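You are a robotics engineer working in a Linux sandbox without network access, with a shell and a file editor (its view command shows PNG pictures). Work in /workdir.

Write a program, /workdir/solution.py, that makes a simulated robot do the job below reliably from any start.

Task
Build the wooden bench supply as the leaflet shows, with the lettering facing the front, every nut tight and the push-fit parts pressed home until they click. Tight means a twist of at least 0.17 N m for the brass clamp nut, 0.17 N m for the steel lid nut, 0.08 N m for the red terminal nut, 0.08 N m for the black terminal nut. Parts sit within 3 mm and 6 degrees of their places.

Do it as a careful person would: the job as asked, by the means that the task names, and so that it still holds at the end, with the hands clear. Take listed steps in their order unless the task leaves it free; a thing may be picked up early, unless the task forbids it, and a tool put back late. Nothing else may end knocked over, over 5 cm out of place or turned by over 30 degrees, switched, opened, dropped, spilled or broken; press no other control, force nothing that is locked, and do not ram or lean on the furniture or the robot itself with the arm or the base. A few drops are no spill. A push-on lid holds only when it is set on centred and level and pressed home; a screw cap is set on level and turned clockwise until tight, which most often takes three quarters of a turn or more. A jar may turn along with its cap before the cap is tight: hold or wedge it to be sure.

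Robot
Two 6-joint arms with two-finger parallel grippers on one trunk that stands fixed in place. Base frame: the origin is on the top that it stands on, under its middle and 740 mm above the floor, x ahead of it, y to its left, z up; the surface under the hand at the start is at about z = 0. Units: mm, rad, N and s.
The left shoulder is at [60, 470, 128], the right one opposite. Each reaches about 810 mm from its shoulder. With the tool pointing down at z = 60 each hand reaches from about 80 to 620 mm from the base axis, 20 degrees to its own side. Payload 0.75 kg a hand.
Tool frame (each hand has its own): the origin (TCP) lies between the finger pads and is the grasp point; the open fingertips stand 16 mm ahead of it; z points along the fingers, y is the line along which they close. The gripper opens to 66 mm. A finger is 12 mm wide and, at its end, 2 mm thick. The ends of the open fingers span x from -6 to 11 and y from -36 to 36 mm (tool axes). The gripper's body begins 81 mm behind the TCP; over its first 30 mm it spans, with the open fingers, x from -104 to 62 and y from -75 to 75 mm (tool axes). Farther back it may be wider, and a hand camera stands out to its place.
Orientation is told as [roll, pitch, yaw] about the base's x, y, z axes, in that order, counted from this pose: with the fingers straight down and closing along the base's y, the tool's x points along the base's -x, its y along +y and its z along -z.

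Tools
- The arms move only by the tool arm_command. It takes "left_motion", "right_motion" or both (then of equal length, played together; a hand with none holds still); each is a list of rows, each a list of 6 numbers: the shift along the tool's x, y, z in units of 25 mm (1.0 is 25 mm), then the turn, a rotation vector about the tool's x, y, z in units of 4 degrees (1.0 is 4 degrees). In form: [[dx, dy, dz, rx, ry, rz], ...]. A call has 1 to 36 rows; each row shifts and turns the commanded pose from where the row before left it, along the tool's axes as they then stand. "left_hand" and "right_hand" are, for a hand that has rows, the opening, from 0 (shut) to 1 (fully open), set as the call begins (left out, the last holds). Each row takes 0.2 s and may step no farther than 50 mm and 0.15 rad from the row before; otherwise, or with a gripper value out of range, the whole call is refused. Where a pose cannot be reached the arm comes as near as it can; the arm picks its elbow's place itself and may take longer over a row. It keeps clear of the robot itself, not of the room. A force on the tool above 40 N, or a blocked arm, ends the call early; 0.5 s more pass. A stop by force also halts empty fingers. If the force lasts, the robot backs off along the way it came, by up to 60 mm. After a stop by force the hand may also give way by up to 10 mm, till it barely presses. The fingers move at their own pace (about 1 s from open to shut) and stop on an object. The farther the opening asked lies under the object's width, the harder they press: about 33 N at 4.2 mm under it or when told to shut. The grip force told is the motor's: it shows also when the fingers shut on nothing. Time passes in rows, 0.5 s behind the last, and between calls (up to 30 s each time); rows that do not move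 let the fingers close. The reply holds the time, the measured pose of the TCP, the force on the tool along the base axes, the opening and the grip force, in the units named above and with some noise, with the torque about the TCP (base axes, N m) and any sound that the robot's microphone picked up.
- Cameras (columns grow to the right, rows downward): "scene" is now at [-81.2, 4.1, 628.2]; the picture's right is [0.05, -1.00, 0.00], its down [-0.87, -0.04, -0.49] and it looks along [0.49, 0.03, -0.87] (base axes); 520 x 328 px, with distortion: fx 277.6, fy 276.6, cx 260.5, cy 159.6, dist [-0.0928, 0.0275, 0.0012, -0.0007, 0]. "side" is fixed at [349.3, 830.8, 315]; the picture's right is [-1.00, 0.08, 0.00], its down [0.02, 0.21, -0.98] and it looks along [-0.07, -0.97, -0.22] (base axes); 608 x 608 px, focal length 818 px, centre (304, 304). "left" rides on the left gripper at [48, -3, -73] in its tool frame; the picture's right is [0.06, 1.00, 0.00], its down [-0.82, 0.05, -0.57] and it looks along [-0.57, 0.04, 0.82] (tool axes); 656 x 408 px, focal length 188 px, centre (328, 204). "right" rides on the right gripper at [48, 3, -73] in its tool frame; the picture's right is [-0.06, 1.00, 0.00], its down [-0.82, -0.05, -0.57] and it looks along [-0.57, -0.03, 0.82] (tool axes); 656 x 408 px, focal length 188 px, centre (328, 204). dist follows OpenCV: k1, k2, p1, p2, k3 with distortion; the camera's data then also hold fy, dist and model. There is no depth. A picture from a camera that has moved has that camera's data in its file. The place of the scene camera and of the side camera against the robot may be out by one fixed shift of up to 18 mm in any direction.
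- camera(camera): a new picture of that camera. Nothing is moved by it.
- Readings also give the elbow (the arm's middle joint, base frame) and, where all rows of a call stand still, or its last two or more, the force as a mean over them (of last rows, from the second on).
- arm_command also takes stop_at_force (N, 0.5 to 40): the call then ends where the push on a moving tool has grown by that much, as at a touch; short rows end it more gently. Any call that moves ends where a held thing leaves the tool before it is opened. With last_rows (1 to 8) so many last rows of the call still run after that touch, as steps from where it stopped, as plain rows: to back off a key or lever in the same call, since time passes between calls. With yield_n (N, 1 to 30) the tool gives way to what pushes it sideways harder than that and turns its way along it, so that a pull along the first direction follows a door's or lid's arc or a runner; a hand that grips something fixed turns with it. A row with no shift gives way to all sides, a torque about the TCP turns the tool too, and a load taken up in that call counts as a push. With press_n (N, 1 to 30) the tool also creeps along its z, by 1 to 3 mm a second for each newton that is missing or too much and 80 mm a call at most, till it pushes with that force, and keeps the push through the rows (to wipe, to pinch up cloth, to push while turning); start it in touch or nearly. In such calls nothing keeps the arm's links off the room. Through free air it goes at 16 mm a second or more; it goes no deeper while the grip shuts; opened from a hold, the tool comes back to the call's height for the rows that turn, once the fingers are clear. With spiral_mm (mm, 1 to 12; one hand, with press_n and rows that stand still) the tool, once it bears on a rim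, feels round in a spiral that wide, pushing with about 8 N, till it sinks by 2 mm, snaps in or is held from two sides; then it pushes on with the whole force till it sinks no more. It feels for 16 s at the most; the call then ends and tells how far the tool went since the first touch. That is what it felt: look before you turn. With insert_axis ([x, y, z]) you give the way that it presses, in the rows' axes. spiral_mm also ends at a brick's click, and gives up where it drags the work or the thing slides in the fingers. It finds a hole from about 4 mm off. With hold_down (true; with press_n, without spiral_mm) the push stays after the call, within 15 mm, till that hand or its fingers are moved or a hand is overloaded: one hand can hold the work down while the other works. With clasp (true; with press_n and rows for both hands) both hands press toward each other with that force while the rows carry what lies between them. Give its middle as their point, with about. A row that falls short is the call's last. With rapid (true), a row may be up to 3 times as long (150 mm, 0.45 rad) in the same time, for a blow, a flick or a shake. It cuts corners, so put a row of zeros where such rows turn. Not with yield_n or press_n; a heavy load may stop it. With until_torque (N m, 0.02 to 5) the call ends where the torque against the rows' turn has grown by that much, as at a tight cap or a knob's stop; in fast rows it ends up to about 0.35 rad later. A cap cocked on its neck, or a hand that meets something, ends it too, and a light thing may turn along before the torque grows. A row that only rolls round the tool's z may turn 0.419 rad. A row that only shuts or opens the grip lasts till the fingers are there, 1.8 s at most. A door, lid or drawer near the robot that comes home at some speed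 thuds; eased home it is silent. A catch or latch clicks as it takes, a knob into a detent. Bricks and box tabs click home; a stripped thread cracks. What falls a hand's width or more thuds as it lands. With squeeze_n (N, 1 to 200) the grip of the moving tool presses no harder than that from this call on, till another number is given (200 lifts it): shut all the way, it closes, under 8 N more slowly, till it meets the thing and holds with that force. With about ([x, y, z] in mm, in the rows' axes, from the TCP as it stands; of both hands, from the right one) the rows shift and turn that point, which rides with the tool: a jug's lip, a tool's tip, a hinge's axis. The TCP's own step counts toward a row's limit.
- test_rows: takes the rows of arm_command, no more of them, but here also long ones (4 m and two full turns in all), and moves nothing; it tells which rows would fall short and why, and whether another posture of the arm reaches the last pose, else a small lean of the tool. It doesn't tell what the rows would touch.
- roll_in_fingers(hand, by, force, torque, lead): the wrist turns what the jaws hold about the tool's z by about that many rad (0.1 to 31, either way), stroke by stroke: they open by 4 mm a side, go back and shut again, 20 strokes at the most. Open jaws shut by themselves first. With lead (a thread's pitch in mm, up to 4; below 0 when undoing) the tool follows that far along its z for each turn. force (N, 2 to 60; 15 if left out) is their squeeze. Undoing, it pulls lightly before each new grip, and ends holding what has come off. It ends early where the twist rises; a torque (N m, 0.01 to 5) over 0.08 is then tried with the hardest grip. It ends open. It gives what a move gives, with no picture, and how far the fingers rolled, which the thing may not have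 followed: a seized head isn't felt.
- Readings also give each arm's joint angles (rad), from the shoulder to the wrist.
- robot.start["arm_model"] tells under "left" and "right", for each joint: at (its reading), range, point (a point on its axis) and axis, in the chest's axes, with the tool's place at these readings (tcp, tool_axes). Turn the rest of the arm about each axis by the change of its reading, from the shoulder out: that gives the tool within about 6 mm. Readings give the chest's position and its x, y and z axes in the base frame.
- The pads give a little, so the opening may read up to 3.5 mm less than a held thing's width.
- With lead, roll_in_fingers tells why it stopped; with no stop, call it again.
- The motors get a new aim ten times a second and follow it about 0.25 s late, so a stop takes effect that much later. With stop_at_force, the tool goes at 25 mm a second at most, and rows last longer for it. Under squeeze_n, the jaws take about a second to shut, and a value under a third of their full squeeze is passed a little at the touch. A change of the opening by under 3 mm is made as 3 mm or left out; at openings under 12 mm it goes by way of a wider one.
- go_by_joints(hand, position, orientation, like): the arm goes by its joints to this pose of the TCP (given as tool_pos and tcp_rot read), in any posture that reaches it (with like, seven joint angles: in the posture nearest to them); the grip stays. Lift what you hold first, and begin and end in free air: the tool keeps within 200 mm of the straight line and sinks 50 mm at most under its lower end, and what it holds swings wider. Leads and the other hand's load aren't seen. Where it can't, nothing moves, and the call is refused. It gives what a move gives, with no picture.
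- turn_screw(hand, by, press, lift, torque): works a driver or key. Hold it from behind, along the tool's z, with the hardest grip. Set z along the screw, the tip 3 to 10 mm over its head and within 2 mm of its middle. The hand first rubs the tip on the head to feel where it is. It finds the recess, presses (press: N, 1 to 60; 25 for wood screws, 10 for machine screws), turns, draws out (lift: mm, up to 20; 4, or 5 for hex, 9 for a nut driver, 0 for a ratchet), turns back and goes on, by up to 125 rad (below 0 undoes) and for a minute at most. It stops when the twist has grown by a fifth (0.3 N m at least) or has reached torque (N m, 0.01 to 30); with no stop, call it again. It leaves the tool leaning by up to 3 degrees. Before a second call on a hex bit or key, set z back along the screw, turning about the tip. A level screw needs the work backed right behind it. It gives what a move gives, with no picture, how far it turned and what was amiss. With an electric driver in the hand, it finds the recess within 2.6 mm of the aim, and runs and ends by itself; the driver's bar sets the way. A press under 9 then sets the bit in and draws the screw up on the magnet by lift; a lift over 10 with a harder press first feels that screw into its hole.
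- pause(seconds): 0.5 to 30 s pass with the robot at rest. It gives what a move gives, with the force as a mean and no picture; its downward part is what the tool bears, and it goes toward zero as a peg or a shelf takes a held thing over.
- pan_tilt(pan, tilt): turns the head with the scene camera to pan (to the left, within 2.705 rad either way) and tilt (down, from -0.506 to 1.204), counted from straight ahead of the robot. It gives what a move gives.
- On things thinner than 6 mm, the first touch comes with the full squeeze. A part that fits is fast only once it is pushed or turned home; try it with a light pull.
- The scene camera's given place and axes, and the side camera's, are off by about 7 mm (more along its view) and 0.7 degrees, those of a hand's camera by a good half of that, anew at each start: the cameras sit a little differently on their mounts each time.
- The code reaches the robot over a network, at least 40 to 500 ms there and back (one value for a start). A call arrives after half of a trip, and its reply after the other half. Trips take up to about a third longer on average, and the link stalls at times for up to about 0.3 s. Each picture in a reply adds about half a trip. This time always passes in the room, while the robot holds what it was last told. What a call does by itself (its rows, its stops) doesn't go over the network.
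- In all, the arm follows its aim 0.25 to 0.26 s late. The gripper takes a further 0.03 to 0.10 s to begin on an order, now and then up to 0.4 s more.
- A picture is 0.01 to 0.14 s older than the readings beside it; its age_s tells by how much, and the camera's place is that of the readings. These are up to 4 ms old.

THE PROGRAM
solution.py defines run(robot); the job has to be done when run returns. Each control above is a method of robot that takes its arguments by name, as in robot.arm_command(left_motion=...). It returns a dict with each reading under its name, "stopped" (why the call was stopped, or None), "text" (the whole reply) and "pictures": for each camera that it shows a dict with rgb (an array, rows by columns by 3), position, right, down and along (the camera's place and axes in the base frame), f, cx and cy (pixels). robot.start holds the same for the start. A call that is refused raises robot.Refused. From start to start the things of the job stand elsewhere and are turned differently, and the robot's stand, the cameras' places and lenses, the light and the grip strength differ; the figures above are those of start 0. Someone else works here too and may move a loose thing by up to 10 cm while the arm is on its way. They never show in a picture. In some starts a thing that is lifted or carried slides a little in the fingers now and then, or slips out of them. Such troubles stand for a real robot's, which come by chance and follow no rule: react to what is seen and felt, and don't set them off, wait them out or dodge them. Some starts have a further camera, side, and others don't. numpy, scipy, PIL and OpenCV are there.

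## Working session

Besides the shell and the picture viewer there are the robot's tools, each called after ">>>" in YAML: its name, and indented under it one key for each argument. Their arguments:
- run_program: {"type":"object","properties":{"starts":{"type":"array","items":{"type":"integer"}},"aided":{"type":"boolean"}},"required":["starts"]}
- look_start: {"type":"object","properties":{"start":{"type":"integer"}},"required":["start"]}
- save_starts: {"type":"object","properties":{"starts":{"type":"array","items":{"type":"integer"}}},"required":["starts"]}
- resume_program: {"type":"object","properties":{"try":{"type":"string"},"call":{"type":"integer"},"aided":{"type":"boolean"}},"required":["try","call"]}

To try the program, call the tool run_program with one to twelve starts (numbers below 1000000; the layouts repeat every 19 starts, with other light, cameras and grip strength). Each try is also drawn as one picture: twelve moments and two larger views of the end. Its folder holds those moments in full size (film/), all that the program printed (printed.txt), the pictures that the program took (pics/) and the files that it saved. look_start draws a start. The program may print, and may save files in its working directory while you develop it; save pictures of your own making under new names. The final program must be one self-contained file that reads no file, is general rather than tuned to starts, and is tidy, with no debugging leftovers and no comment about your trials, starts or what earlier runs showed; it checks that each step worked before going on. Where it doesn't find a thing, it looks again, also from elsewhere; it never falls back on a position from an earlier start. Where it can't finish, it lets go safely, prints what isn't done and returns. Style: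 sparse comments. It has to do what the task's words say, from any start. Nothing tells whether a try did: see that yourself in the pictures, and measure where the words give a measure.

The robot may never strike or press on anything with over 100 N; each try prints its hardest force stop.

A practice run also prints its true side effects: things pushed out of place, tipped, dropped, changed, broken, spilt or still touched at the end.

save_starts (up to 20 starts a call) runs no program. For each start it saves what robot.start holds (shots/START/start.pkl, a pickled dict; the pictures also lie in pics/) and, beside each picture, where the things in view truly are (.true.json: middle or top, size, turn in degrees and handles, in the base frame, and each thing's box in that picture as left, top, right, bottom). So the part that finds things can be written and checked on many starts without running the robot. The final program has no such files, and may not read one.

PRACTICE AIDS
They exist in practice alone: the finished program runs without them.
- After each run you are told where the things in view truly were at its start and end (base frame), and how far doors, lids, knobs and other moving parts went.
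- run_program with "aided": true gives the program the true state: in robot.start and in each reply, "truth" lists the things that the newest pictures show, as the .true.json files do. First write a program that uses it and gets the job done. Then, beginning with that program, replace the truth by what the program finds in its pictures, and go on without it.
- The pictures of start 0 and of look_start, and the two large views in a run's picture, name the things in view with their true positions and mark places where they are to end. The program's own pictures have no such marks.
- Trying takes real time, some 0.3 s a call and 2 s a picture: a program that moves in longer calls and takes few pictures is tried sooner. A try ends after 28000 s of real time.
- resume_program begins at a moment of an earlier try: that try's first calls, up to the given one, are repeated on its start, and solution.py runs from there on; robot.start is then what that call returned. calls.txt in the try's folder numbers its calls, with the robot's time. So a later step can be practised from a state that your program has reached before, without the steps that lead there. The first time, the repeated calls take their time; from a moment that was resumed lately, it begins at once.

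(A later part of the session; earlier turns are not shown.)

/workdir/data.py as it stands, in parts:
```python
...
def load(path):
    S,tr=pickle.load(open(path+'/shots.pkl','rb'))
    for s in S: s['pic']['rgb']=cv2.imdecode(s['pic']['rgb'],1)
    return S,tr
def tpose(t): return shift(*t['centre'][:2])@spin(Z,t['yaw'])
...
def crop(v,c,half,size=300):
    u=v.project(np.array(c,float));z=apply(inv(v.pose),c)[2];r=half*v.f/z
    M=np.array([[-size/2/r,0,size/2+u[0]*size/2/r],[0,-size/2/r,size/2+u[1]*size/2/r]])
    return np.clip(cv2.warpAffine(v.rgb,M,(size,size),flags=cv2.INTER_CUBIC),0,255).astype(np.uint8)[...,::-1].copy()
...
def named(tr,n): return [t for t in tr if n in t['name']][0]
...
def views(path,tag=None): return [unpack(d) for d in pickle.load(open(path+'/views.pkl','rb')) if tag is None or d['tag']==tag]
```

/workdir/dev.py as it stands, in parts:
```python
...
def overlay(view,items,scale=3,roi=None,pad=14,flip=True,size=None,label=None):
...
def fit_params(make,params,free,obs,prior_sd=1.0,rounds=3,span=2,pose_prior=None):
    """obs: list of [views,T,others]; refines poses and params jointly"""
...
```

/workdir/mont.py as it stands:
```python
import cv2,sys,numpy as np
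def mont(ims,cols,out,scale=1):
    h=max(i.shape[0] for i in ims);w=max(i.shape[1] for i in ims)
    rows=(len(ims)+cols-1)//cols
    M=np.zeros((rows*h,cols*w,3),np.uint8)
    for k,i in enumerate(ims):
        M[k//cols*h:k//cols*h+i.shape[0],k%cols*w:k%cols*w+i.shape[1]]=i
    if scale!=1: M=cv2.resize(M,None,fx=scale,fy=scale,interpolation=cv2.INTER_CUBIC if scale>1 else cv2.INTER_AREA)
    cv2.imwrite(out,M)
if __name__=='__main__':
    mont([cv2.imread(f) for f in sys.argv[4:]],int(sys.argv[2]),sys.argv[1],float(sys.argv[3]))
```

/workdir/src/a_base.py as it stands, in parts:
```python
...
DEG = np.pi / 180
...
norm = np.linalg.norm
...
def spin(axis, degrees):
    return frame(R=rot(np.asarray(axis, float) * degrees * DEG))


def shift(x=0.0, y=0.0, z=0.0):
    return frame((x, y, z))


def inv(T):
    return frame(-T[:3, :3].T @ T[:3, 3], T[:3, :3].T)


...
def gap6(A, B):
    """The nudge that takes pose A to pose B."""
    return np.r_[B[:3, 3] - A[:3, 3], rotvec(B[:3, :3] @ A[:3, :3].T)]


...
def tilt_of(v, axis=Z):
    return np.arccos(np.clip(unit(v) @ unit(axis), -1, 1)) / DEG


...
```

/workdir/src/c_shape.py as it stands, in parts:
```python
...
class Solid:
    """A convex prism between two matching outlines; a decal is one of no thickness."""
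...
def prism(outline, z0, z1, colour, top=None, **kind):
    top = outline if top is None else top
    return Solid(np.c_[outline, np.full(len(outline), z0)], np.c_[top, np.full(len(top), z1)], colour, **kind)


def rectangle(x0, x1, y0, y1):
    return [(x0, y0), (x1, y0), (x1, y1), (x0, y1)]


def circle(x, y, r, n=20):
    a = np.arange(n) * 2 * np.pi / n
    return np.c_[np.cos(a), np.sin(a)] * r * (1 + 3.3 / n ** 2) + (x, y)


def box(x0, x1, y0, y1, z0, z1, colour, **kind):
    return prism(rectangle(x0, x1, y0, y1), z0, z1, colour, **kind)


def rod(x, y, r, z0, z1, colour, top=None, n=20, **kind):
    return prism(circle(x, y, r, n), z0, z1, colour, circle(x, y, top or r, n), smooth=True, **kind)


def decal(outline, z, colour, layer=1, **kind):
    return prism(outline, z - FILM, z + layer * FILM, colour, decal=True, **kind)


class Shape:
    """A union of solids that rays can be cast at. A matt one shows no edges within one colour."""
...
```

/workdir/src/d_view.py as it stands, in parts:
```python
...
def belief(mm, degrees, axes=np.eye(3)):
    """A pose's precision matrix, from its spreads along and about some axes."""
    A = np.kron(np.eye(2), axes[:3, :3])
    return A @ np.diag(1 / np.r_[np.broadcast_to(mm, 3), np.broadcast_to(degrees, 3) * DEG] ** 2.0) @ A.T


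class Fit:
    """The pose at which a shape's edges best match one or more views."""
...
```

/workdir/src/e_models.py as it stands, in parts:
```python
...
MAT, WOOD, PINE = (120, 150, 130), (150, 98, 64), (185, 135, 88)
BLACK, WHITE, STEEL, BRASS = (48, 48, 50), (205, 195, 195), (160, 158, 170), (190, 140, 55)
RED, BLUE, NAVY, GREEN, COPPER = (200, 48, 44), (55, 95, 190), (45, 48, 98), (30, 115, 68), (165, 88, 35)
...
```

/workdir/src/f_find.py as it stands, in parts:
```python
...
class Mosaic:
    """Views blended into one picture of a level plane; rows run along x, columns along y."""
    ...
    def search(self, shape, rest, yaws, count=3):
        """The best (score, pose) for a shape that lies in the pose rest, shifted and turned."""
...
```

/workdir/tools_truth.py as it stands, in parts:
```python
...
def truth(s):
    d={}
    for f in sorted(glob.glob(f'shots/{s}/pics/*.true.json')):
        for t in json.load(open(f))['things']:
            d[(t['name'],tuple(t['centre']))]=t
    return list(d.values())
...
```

View /workdir/v/a.png

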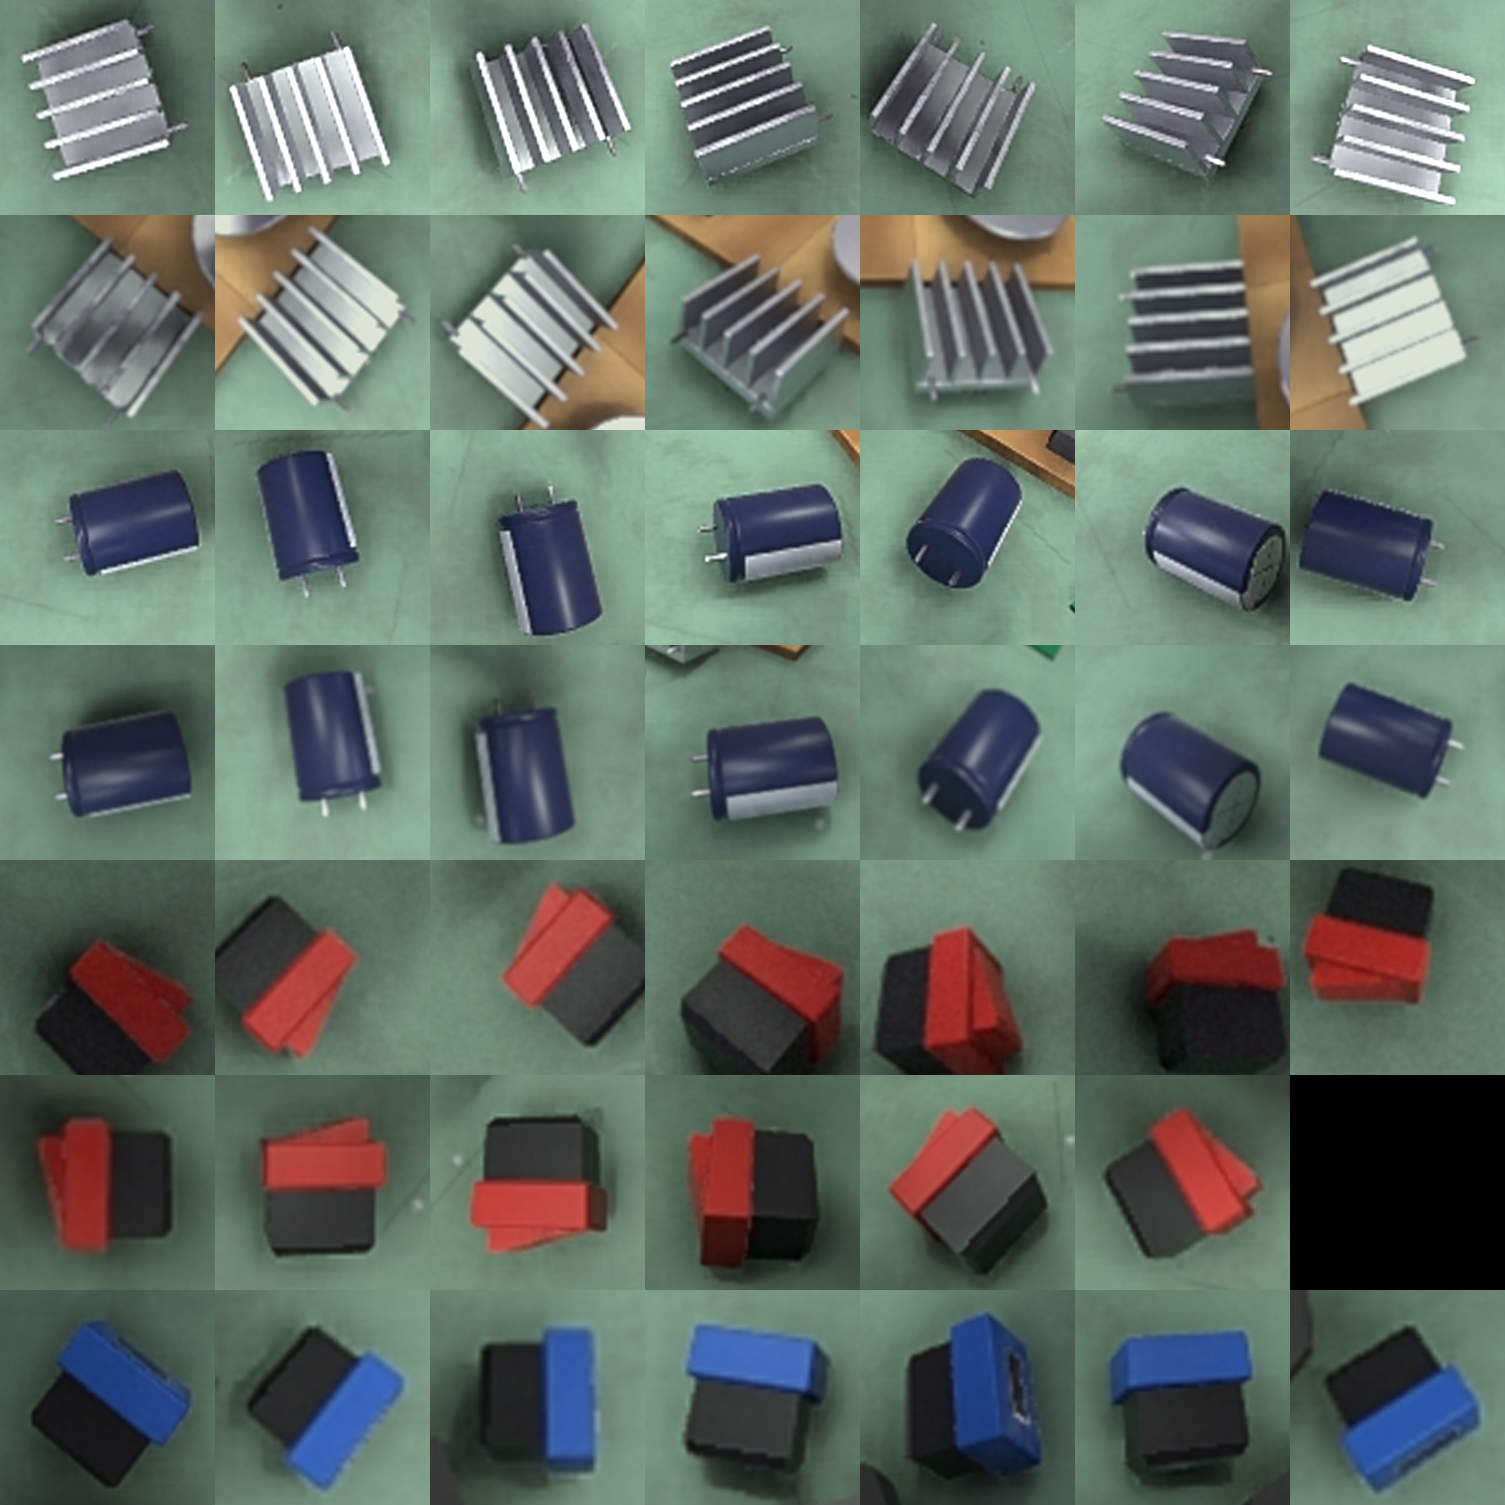

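```bash
cd /workdir && cat > t.py <<'E'
from data import *
ims=[]
st=15;tr=pickle.load(open(f'runs/013_start{st}/truth.pkl','rb'))
def add(tag,c,half,ks):
    V=views(f'runs/013_start{st}',tag)
    for k in ks: ims.append(crop(V[k],c,half,215))
add('brass',named(tr,'brass')['centre'],22,(0,2));add('ring',named(tr,'ring')['centre'],42,(0,2));add('disc',named(tr,'disc')['centre'],35,(0,1,2))
add('nut',(442,-104,8),24,(0,3));add('knob',named(tr,'knob')['centre'],24,(0,3));add('volt',named(tr,'voltm')['centre'],38,(3,4,5))
mont(ims,7,'v/m1.png');ims=[]
V=views(f'runs/013_start{st}','panel');ims+=[crop(V[k],(520,260,30),110,376) for k in(0,1,2,4)]
V=views(f'runs/013_start{st}','lid');ims+=[crop(V[k],(473,-217,10),130,376) for k in(0,3,4,5)]
mont(ims,4,'v/m2.png')
a,b=cv2.imread('v/m1.png'),cv2.imread('v/m2.png');cv2.imwrite('v/a.png',np.vstack([a[:,:1504],b]))
E
python3 t.py
```

```text
(no output)
```

View /workdir/v/a.png

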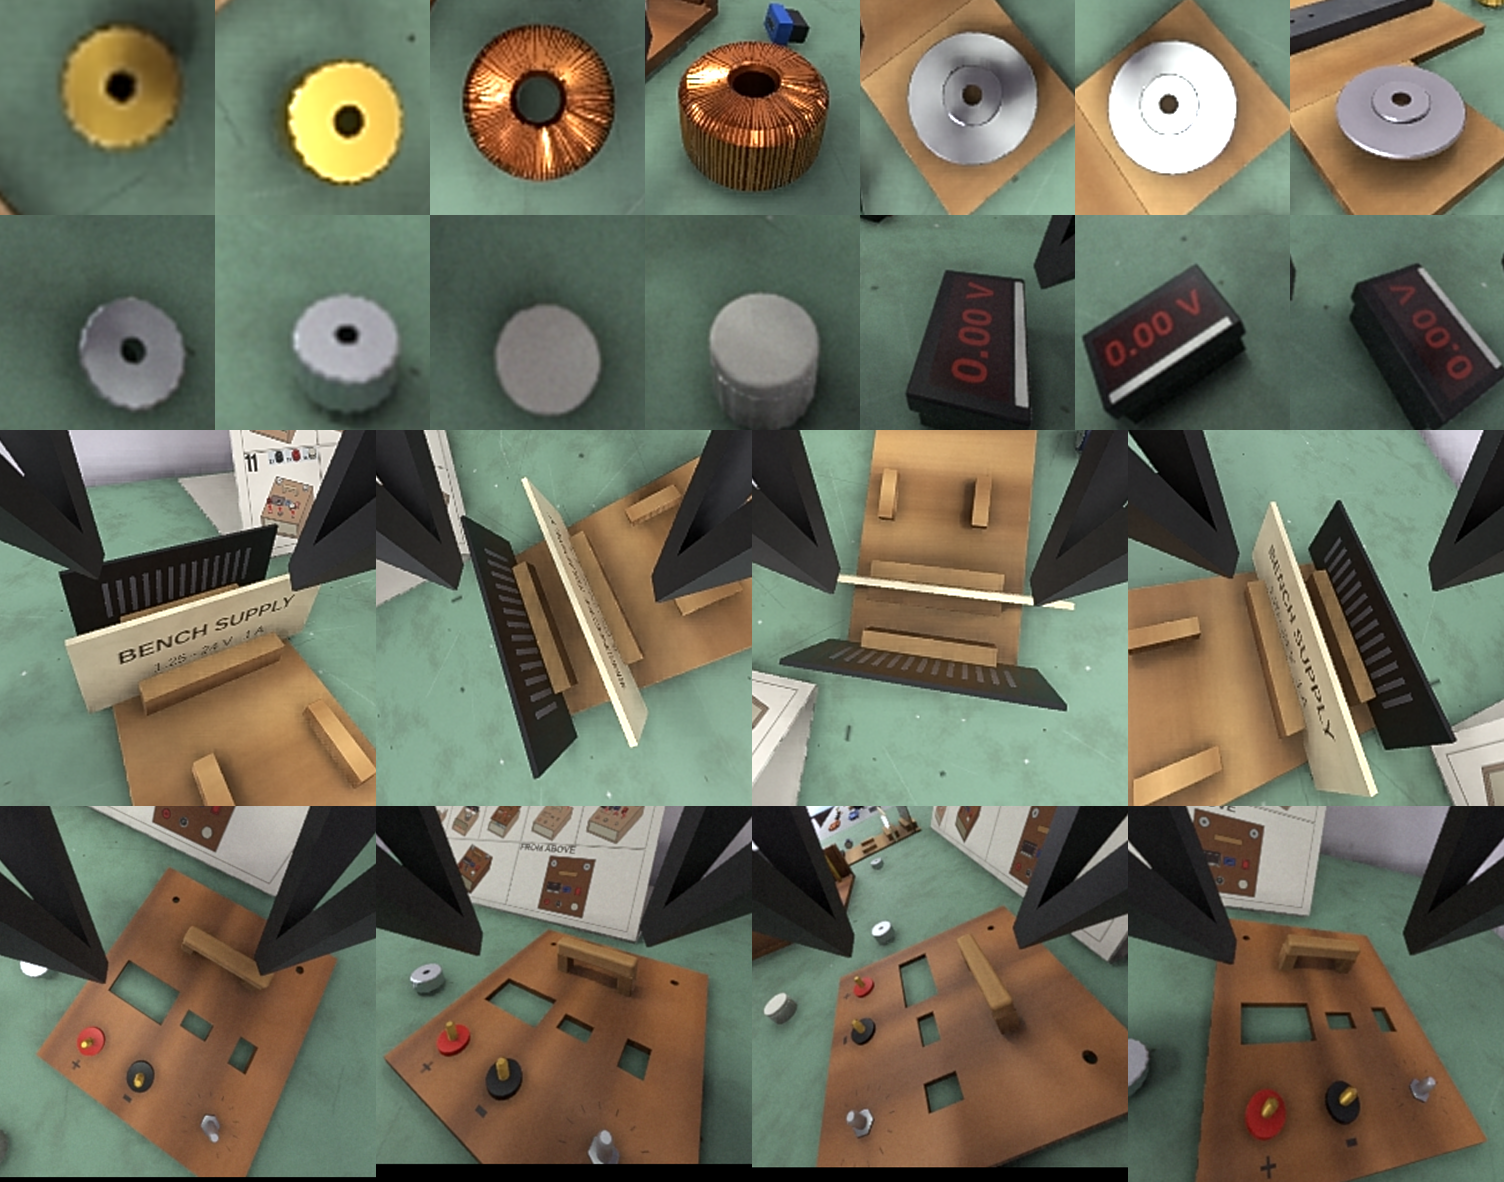

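```bash
cd /workdir && cat > fitall.py <<'E'
from data import *
import sys
NS=lambda p:type('P',(),p)
def lid(p):
    p=NS(p);t=p.t;D=(70,85,75)
    cuts=[(p.v0,p.v1,-p.vh+p.vy,p.vh+p.vy),(p.o0,p.o1,-p.oh+p.vy,p.oh+p.vy),(p.s0,p.s1,-p.sh+p.vy,p.sh+p.vy)]
    s=[];x=-75
    for x0,x1,y0,y1 in cuts:
        s+=[box(x,x0,-85,85,0,t,WOOD),box(x0,x1,-85,y0,0,t,WOOD),box(x0,x1,y1,85,0,t,WOOD)];x=x1
    s+=[box(x,75,-85,85,0,t,WOOD)]
    s+=[decal(circle(k*p.hx,p.hy,p.hr,12),t,BLACK) for k in(-1,1)]
    s+=[box(-p.bx,p.bx,p.by-p.bw,p.by+p.bw,p.b0,p.b1,PINE)]+[box(k*p.l0,k*p.l1,p.by-p.lw,p.by+p.lw,t,p.b0,PINE) for k in(-1,1)]
    for x,c in((p.rx,RED),(p.kx,BLACK)): s+=[rod(x,p.py,p.wr,t,p.wh,c),rod(x,p.py,p.pr,p.wh,p.ph,BRASS,n=12)]
    s+=[rod(p.qx,p.py,p.nr,t,p.nh,STEEL,n=12),rod(p.qx,p.py,p.qr,p.nh,p.qh,STEEL,n=12)]
    return Shape(s)
LID=dict(t=4,v0=-57,v1=-12,vh=13.5,vy=-8,o0=-1,o1=19,oh=6.5,s0=37,s1=50,sh=10,hx=54,hy=62,hr=3,bx=30,by=38,bw=6,b0=24,b1=34,l0=20,l1=30,lw=5,rx=-46,kx=-4,py=-56,wr=8,wh=6,pr=2.2,ph=18,qx=46,nr=6,nh=6,qr=3,qh=18)
def board(p):
    p=NS(p);t=p.t;a=np.linspace(-p.sa,p.sa,5)*DEG
    s=[box(-52,52,-21,21,0,t,GREEN),box(p.b0,p.b1,p.b2,p.b3,t,p.bh,BLUE),box(p.c0,p.c1,p.c2,p.c3,t,p.ch,BLACK),
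       decal(np.r_[[(p.cx,0)],np.c_[p.cx-p.sr*np.cos(a),p.sr*np.sin(a)]],t,WHITE)]
    s+=[decal(circle(k*p.hx,k*p.hy,p.hr,10),t,(70,85,75),weight=.5) for k in(-1,1)]
    s+=[decal(circle(x,p.py,p.pr,8),t,BLACK,2,weight=.5) for x in(p.cx-p.cp,p.cx+p.cp,p.sx-p.sp,p.sx+p.sp)]
    return Shape(s)
BOARD=dict(t=1.6,b0=-5,b1=5,b2=-19,b3=-3,bh=15.6,c0=-5,c1=5,c2=5,c3=16,ch=7,cx=-22,sr=14.5,sa=37,hx=46,hy=12,hr=2.2,pr=1,py=0,cp=5,sx=23.3,sp=13)
def sink(p):
    p=NS(p);s=[box(-p.w,p.w,p.y0,p.y1,0,p.h,STEEL),box(-5,5,p.ry,p.y0,2,p.rh,BLACK,weight=0)]
    s+=[box(k*(p.w-p.ft)/2-p.ft,k*(p.w-p.ft)/2+p.ft,p.y1,p.y2,0,p.h,STEEL) for k in range(-2,3)]
    s+=[rod(k*p.px,p.py,p.pr,-p.pl,0,STEEL,n=8) for k in(-1,1)]
    return Shape(s)
SINK=dict(w=16,y0=-4,y1=0,y2=9,h=30,ry=-9,rh=16,ft=.8,px=13,py=0,pr=.8,pl=5)
def cap(p):
    p=NS(p);a=p.sa
    return Shape([rod(0,0,p.r,0,p.h,NAVY,n=24),decal(circle(0,0,p.tr),p.h,STEEL),box(-p.r-.1,-p.r+1,-a,a,p.s0,p.h-.5,WHITE)]+[rod(k*p.px,0,p.pr,-p.pl,0,STEEL,n=8) for k in(-1,1)])
CAP=dict(r=11,h=30,tr=9,sa=4,s0=3.5,px=5,pr=.8,pl=5)
def plug(p,c):
    p=NS(p);R=lambda a,b:rectangle(-a,a,-b,b)
    return [box(-p.cx,p.cx,-p.cy,p.cy,0,p.ch,c),box(-p.bx,p.bx,-p.by,p.by,-p.b0,0,BLACK),prism(R(p.bx-p.k,p.by-p.k),-p.b1,-p.b0,BLACK,R(p.bx,p.by))]
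def switch(p):
    s=plug(p,RED);p=NS(p)
    return Shape(s+[Solid([(-p.rx,-p.ry,p.ch-1),(p.rx,-p.ry,p.ch-1),(p.rx,p.ry,p.ch-1),(-p.rx,p.ry,p.ch-1)],[(-p.rx,-p.ry,p.r0),(p.rx,-p.ry,p.r0),(p.rx,p.ry,p.r1),(-p.rx,p.ry,p.r1)],RED)])
SWITCH=dict(cx=8,cy=11,ch=8,bx=6.3,by=9.5,b0=10.5,b1=12,k=1,rx=6,ry=9,r0=8.3,r1=12)
def outlet(p): return Shape(plug(p,BLUE))
OUTLET=dict(cx=12,cy=8,ch=8,bx=10,by=6,b0=11.5,b1=13,k=1)
def volt(p):
    s=plug(p,BLACK);p=NS(p)
    return Shape(s+[decal(rectangle(-p.dx,p.dx,p.d0,p.d1),p.ch,(75,35,38),weight=.3),decal(rectangle(-p.wx,p.wx,p.w0,p.w1),p.ch,WHITE)])
VOLT=dict(cx=24.5,cy=15,ch=9,bx=22.5,by=13,b0=12.5,b1=14,k=1,dx=21,d0=-10,d1=11,wx=21,w0=-13.5,w1=-11)
def nut(c): return lambda p:Shape([rod(0,0,p['r'],0,p['h'],c)]+([decal(circle(0,0,p['hr'],12),p['h'],BLACK)] if 'hr' in p else []))
def ring(p):
    p=NS(p);return Shape([rod(0,0,p.r,p.z0,p.z1,COPPER,n=28),rod(0,0,p.r,p.z1,30,COPPER,top=p.rt,n=28,weight=.5),rod(0,0,p.rt,0,p.z0,COPPER,top=p.r,n=28,weight=.5),decal(circle(0,0,p.hr),30,(40,30,25))])
RING=dict(r=28.2,z0=3,z1=27,rt=25,hr=8.5)
def disc(p):
    p=NS(p);return Shape([rod(0,0,p.r,0,p.t,STEEL,n=28),rod(0,0,p.br,p.t,p.h,STEEL,weight=.5),decal(circle(0,0,p.hr,12),p.h,(90,65,45))])
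DISC=dict(r=21.5,t=2.5,br=9.5,h=4,hr=3.2)
def rack(p):
    p=NS(p);s=[box(-p.w,p.w,p.y0,p.y1,0,6,PINE),box(-p.w,p.e1,p.e0,p.y0,0,6,PINE),box(-p.fx,p.fx,p.f0,p.f1,6,p.fh,(62,62,72))]
    s+=[box(k*p.k0,k*p.k1,p.k2,p.k3,6,p.kh,PINE) for k in(-1,1)]
    s+=[box(-p.rx,p.rx,y+k*p.r0,y+k*p.r1,6,p.rh,PINE) for k in(-1,1) for y in(0,45)]
    s+=[box(-69.5,69.5,y-1.5,y+1.5,6,66,c) for y,c in((0,(200,190,165)),(45,(35,35,35)))]
    s+=[rod(p.dx,p.dy,21.5,16,18.5,STEEL)]
    return Shape(s)
RACK=dict(w=58,y0=-181,y1=58,e0=-238,e1=0,fx=49,f0=-147,f1=-123,fh=13,k0=27,k1=36,k2=-76,k3=-42,kh=18,rx=42,r0=2,r1=8,rh=22,dx=-28,dy=-210)
RX=lambda a,z,y=0:shift(0,y,z)@spin(X,a)
JOBS=dict(lid=(lid,LID,'supply lid',np.eye(4)),board=(board,BOARD,'board',np.eye(4)),sink=(sink,SINK,'sink',shift(0,12.5,9)@spin(X,103)@shift(z=0)@shift(0,0,0)),capac=(cap,CAP,'capac',RX(90,11,12.5)),
 switch=(switch,SWITCH,'switch',shift(0,0,7.7)@spin(Y,82)),outlet=(outlet,OUTLET,'outlet',shift(0,-2,7.8)@spin(X,79)),volt=(volt,VOLT,'voltm',shift(z=14)),
 brass=(nut(BRASS),dict(r=12,h=16,hr=3),'brass',np.eye(4)),nut=(nut(STEEL),dict(r=11,h=15,hr=2.6),'lid nut',np.eye(4)),knob=(nut(WHITE),dict(r=11,h=17),'knob',np.eye(4)),
 ring=(ring,RING,'ring',np.eye(4)),disc=(disc,DISC,'disc',shift(z=16)),panel=(rack,RACK,'cream',np.eye(4)))
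JOBS['sink']=(sink,SINK,'sink',shift(0,0,9)@spin(X,103)@shift(0,0,-12.5))
if __name__=='__main__':
 ims=[]
 for tag in sys.argv[1:]:
    make,P,name,rest=JOBS[tag];obs=[];print('==',tag)
    for st in(15,7):
        V=views(f'runs/013_start{st}',tag);tr=pickle.load(open(f'runs/013_start{st}/truth.pkl','rb'));t=named(tr,name) if tag!='nut' else min([t for t in tr if name in t['name']],key=lambda t:t['centre'][1])
        sh=make(P);x,y=t['centre'][:2]
        if tag in('lid','panel'): G=[tpose(t)@shift(a,b) for a in(-6,0,6) for b in(-6,0,6)]
        else:
            M=Mosaic(V,t['centre'][2],(x-80,x+80,y-80,y+80),1.5);G=[g for s_,g in M.search(sh,rest,range(0,360,10),3) if norm(g[:2,3]-(x,y))<25]
            if tag=='sink':G=[tpose(t)@shift(a,b)@rest for a in(-4,0,4) for b in(-4,0,4)]
        F=max((Fit(sh,V,g,belief(5,(2,2,10)),spans=(8,4,2)) for g in G),key=lambda F:F.score);print(st,'%.2f'%F.score,gap6(rest,inv(tpose(t))@F.pose)*[1,1,1,57,57,57],t['tilt'])
        obs.append([V,F.pose,()])
    P=fit_params(make,dict(P),[k for k in P if k not in('ry','rh') or tag!='sink'],obs,2,rounds=6,span=3,pose_prior=lambda T:belief(5,(2,2,10)))
    for V,T,_ in obs: print('z',T[2,3].round(2),'tilt',tilt_of(T[:3,2]).round(1))
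    ims+=[overlay(v,[(make(P),obs[0][1])],size=380) for v in (obs[0][0]*2)[:7:2]]
 mont(ims,4,'v/a.png')
E
python3 fitall.py lid board panel
```

```text
== lid
15 0.28 [ 7.87 -3.54 -0.31 -0.24 -0.08 -1.14] 0
7 0.26 [-0.61 -1.37 -0.44  0.59  0.07  0.63] 0
score [0.5  0.53]
t=0.40(0.05), v0=-58.13(0.06), v1=-13.24(0.06), vh=13.06(0.03), vy=-12.02(0.02), o0=-2.07(0.07), o1=18.15(0.08), oh=6.09(0.04), s0=37.16(0.05), s1=50.47(0.05), sh=9.51(0.04), hx=53.91(0.12), hy=61.56(0.13), hr=2.66(0.09), bx=29.21(0.06), by=34.56(0.04), bw=5.74(0.03), b0=25.50(0.11), b1=27.09(0.08), l0=20.42(0.07), l1=29.54(0.05), lw=4.85(0.06), rx=-47.76(0.04), kx=-8.04(0.04), py=-57.95(0.02), wr=8.73(0.02), wh=4.24(0.08), pr=2.27(0.03), ph=13.88(0.14), qx=43.84(0.04), nr=5.08(0.04), nh=2.54(0.15), qr=2.29(0.04), qh=13.89(0.16)
z 3.73 tilt 0.2
z 3.89 tilt 0.3
== board
15 0.25 [ 4.22 -3.28 -1.91 -0.42  0.17 -0.46] 0
7 0.20 [ 0.84 -2.11 -1.88 -0.14 -0.07 -0.41] 0
score [0.26 0.22]
t=0.95(0.10), b0=-4.67(0.05), b1=4.82(0.06), b2=-18.68(0.06), b3=-3.28(0.06), bh=14.88(0.13), c0=-4.56(0.06), c1=4.83(0.08), c2=5.31(0.07), c3=16.79(0.08), ch=5.80(0.17), cx=-21.81(0.13), sr=15.38(0.13), sa=36.21(0.50), hx=46.04(0.09), hy=11.94(0.09), hr=2.04(0.06), pr=0.06(0.28), py=-0.08(0.42), cp=5.23(0.46), sx=24.02(0.62), sp=12.93(0.63)
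z -1.3 tilt 0.2
z -1.26 tilt 0.4
== panel
15 0.45 [ 6.38  2.21 -3.71 -0.25  0.79 -1.15] 0
7 0.34 [-3.62 -2.07 -3.57 -0.33  0.98  0.81] 0
score [0.54 0.41]
w=57.25(0.02), y0=-178.79(0.13), y1=59.82(0.14), e0=-237.93(0.25), e1=2.21(0.11), fx=47.71(0.06), f0=-146.61(0.07), f1=-122.70(0.05), fh=15.50(0.09), k0=30.13(0.05), k1=34.15(0.05), k2=-76.65(0.09), k3=-42.91(0.10), kh=14.78(0.13), rx=42.55(0.05), r0=1.69(0.05), r1=9.03(0.04), rh=22.33(0.12), dx=-27.69(0.08), dy=-208.55(0.12)
z -3.57 tilt 0.6
z -3.51 tilt 0.6
```

View /workdir/v/a.png

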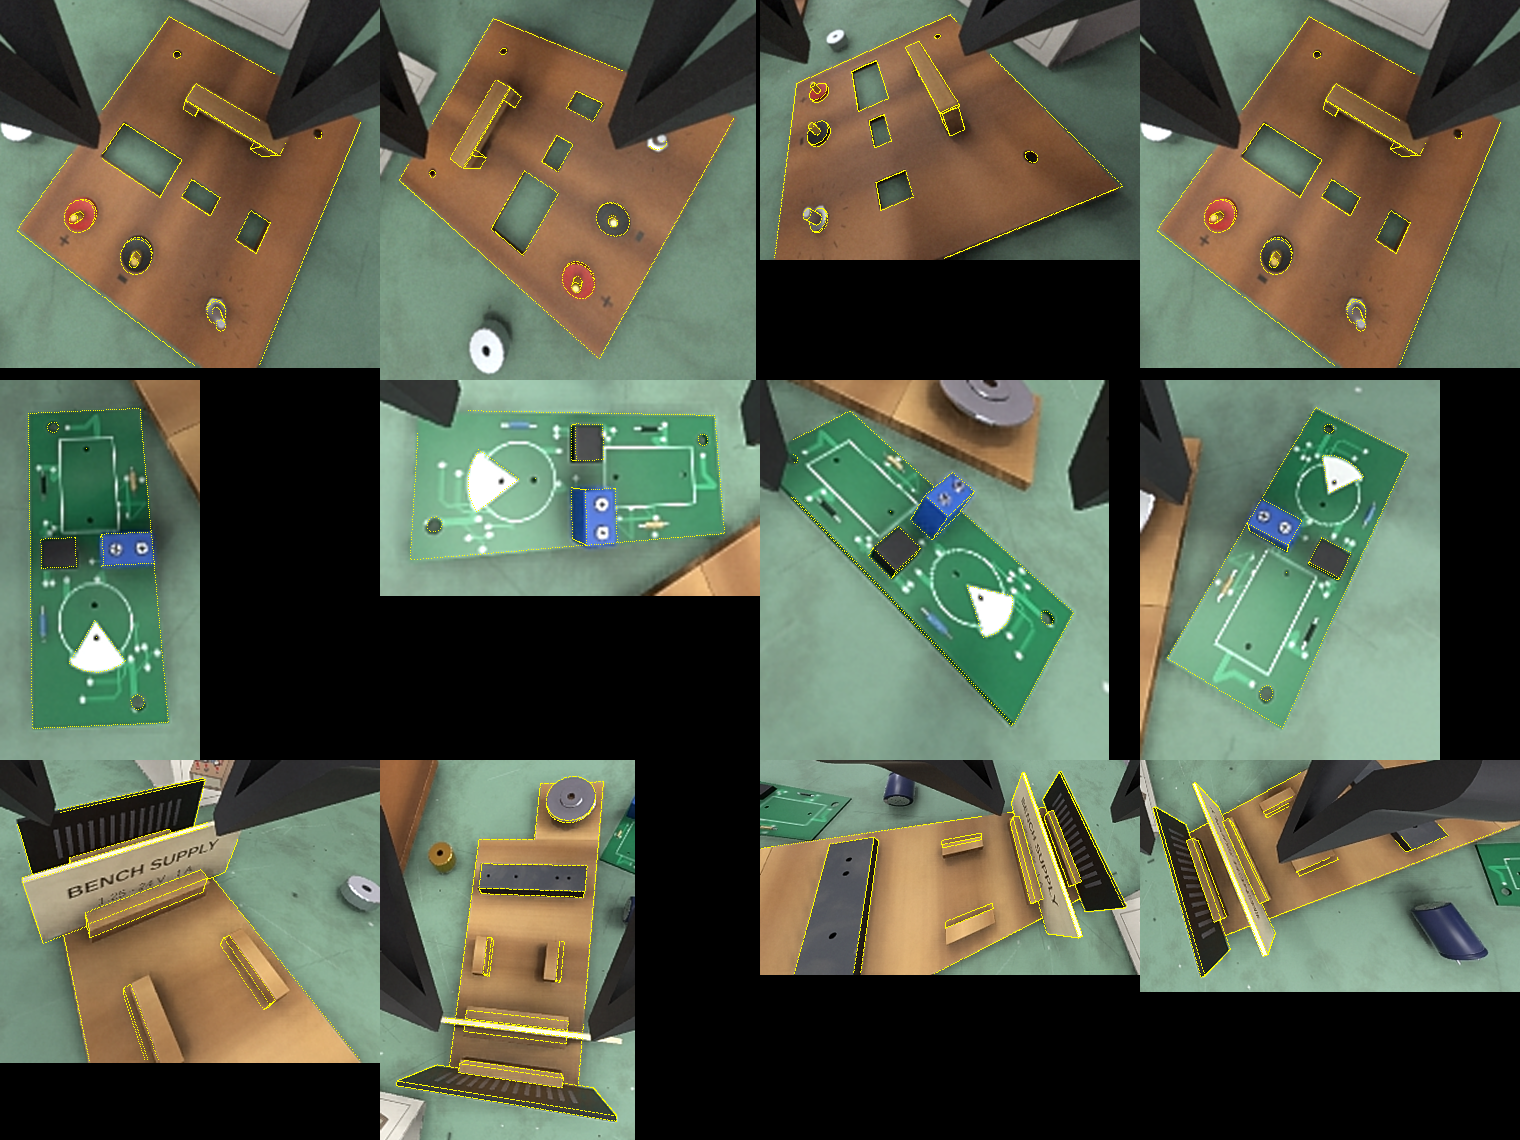

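```bash
cd /workdir && python3 fitall.py sink capac switch outlet volt; cp v/a.png v/m1.png; python3 fitall.py brass nut knob ring disc; cp v/a.png v/m2.png; python3 mont.py v/a.png 2 0.52 v/m1.png v/m2.png
```

```text
== sink
15 0.58 [-3.45  1.24 -2.67  0.65 -0.44 -1.34] 103
7 0.53 [-2.07  1.3  -3.25 -0.22  0.23  0.47] 103
score [0.55 0.48]
w=15.45(0.02), y0=-3.48(0.97), y1=-1.95(0.96), y2=9.29(0.96), h=29.67(0.04), ft=0.19(0.01), px=13.12(0.05), py=1.22(0.97), pr=0.17(0.04), pl=4.55(0.17)
z 8.24 tilt 102.9
z 6.36 tilt 101.7
== capac
15 0.35 [ 3.13 -4.92 -3.49 -0.21 -2.58 -1.29] 90
7 0.29 [-2.98 -1.49 -2.98  0.2  -2.89  0.12] 90
score [0.4  0.33]
r=10.55(0.03), h=29.29(0.05), tr=8.60(0.12), sa=2.93(0.12), s0=3.49(0.12), px=4.92(0.05), pr=0.25(0.04), pl=4.75(0.17)
z 8.27 tilt 90.6
z 8.9 tilt 90.5
== switch
15 0.32 [  4.22   6.09  -1.91   1.27  -1.4  178.6 ] 82
7 0.35 [ -0.74  -0.23  -1.86   0.65   0.34 178.8 ] 82
score [0.4  0.42]
cx=7.75(0.11), cy=10.61(0.04), ch=7.50(0.07), bx=6.32(0.09), by=9.47(0.03), b0=9.95(0.11), b1=11.83(0.05), k=1.29(0.08), rx=7.75(0.16), ry=8.41(0.13), r0=7.72(0.09), r1=7.97(0.08)
z 5.84 tilt 82.8
z 5.84 tilt 82.9
== outlet
15 0.47 [-3.49  2.39 -3.05 -0.7  -0.18 -0.85] 79
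7 0.41 [-0.35  0.08 -0.45 -0.06 -0.03  0.7 ] 79
score [0.49 0.48]
cx=11.53(0.04), cy=7.94(0.14), ch=8.06(0.06), bx=9.80(0.04), by=6.17(0.14), b0=10.88(0.06), b1=11.61(0.07), k=0.99(0.14)
z 5.04 tilt 80.5
z 7.77 tilt 80.0
== volt
15 0.46 [-8.31 -3.43 -1.63 -1.32  0.11 -1.07] 0
7 0.49 [-0.5  -0.35 -1.66  0.74  0.61  0.63] 0
score [0.49 0.56]
cx=23.94(0.02), cy=14.70(0.02), ch=8.57(0.09), bx=22.14(0.04), by=12.87(0.04), b0=12.63(0.14), b1=14.00(2.00), k=1.00(2.00), dx=20.93(0.05), d0=-9.78(0.05), d1=10.12(0.05), wx=21.15(0.06), w0=-14.07(0.03), w1=-11.05(0.03)
z 13.36 tilt 0.7
z 12.73 tilt 0.6
== brass
15 0.39 [  5.14   1.54  -5.26  -0.81  -0.96 100.52] 0Traceback (most recent call last):
  File "/workdir/fitall.py", line 80, in <module>
    F=max((Fit(sh,V,g,belief(5,(2,2,10)),spans=(8,4,2)) for g in G),key=lambda F:F.score);print(st,'%.2f'%F.score,gap6(rest,inv(tpose(t))@F.pose)*[1,1,1,57,57,57],t['tilt'])
ValueError: max() iterable argument is empty
```

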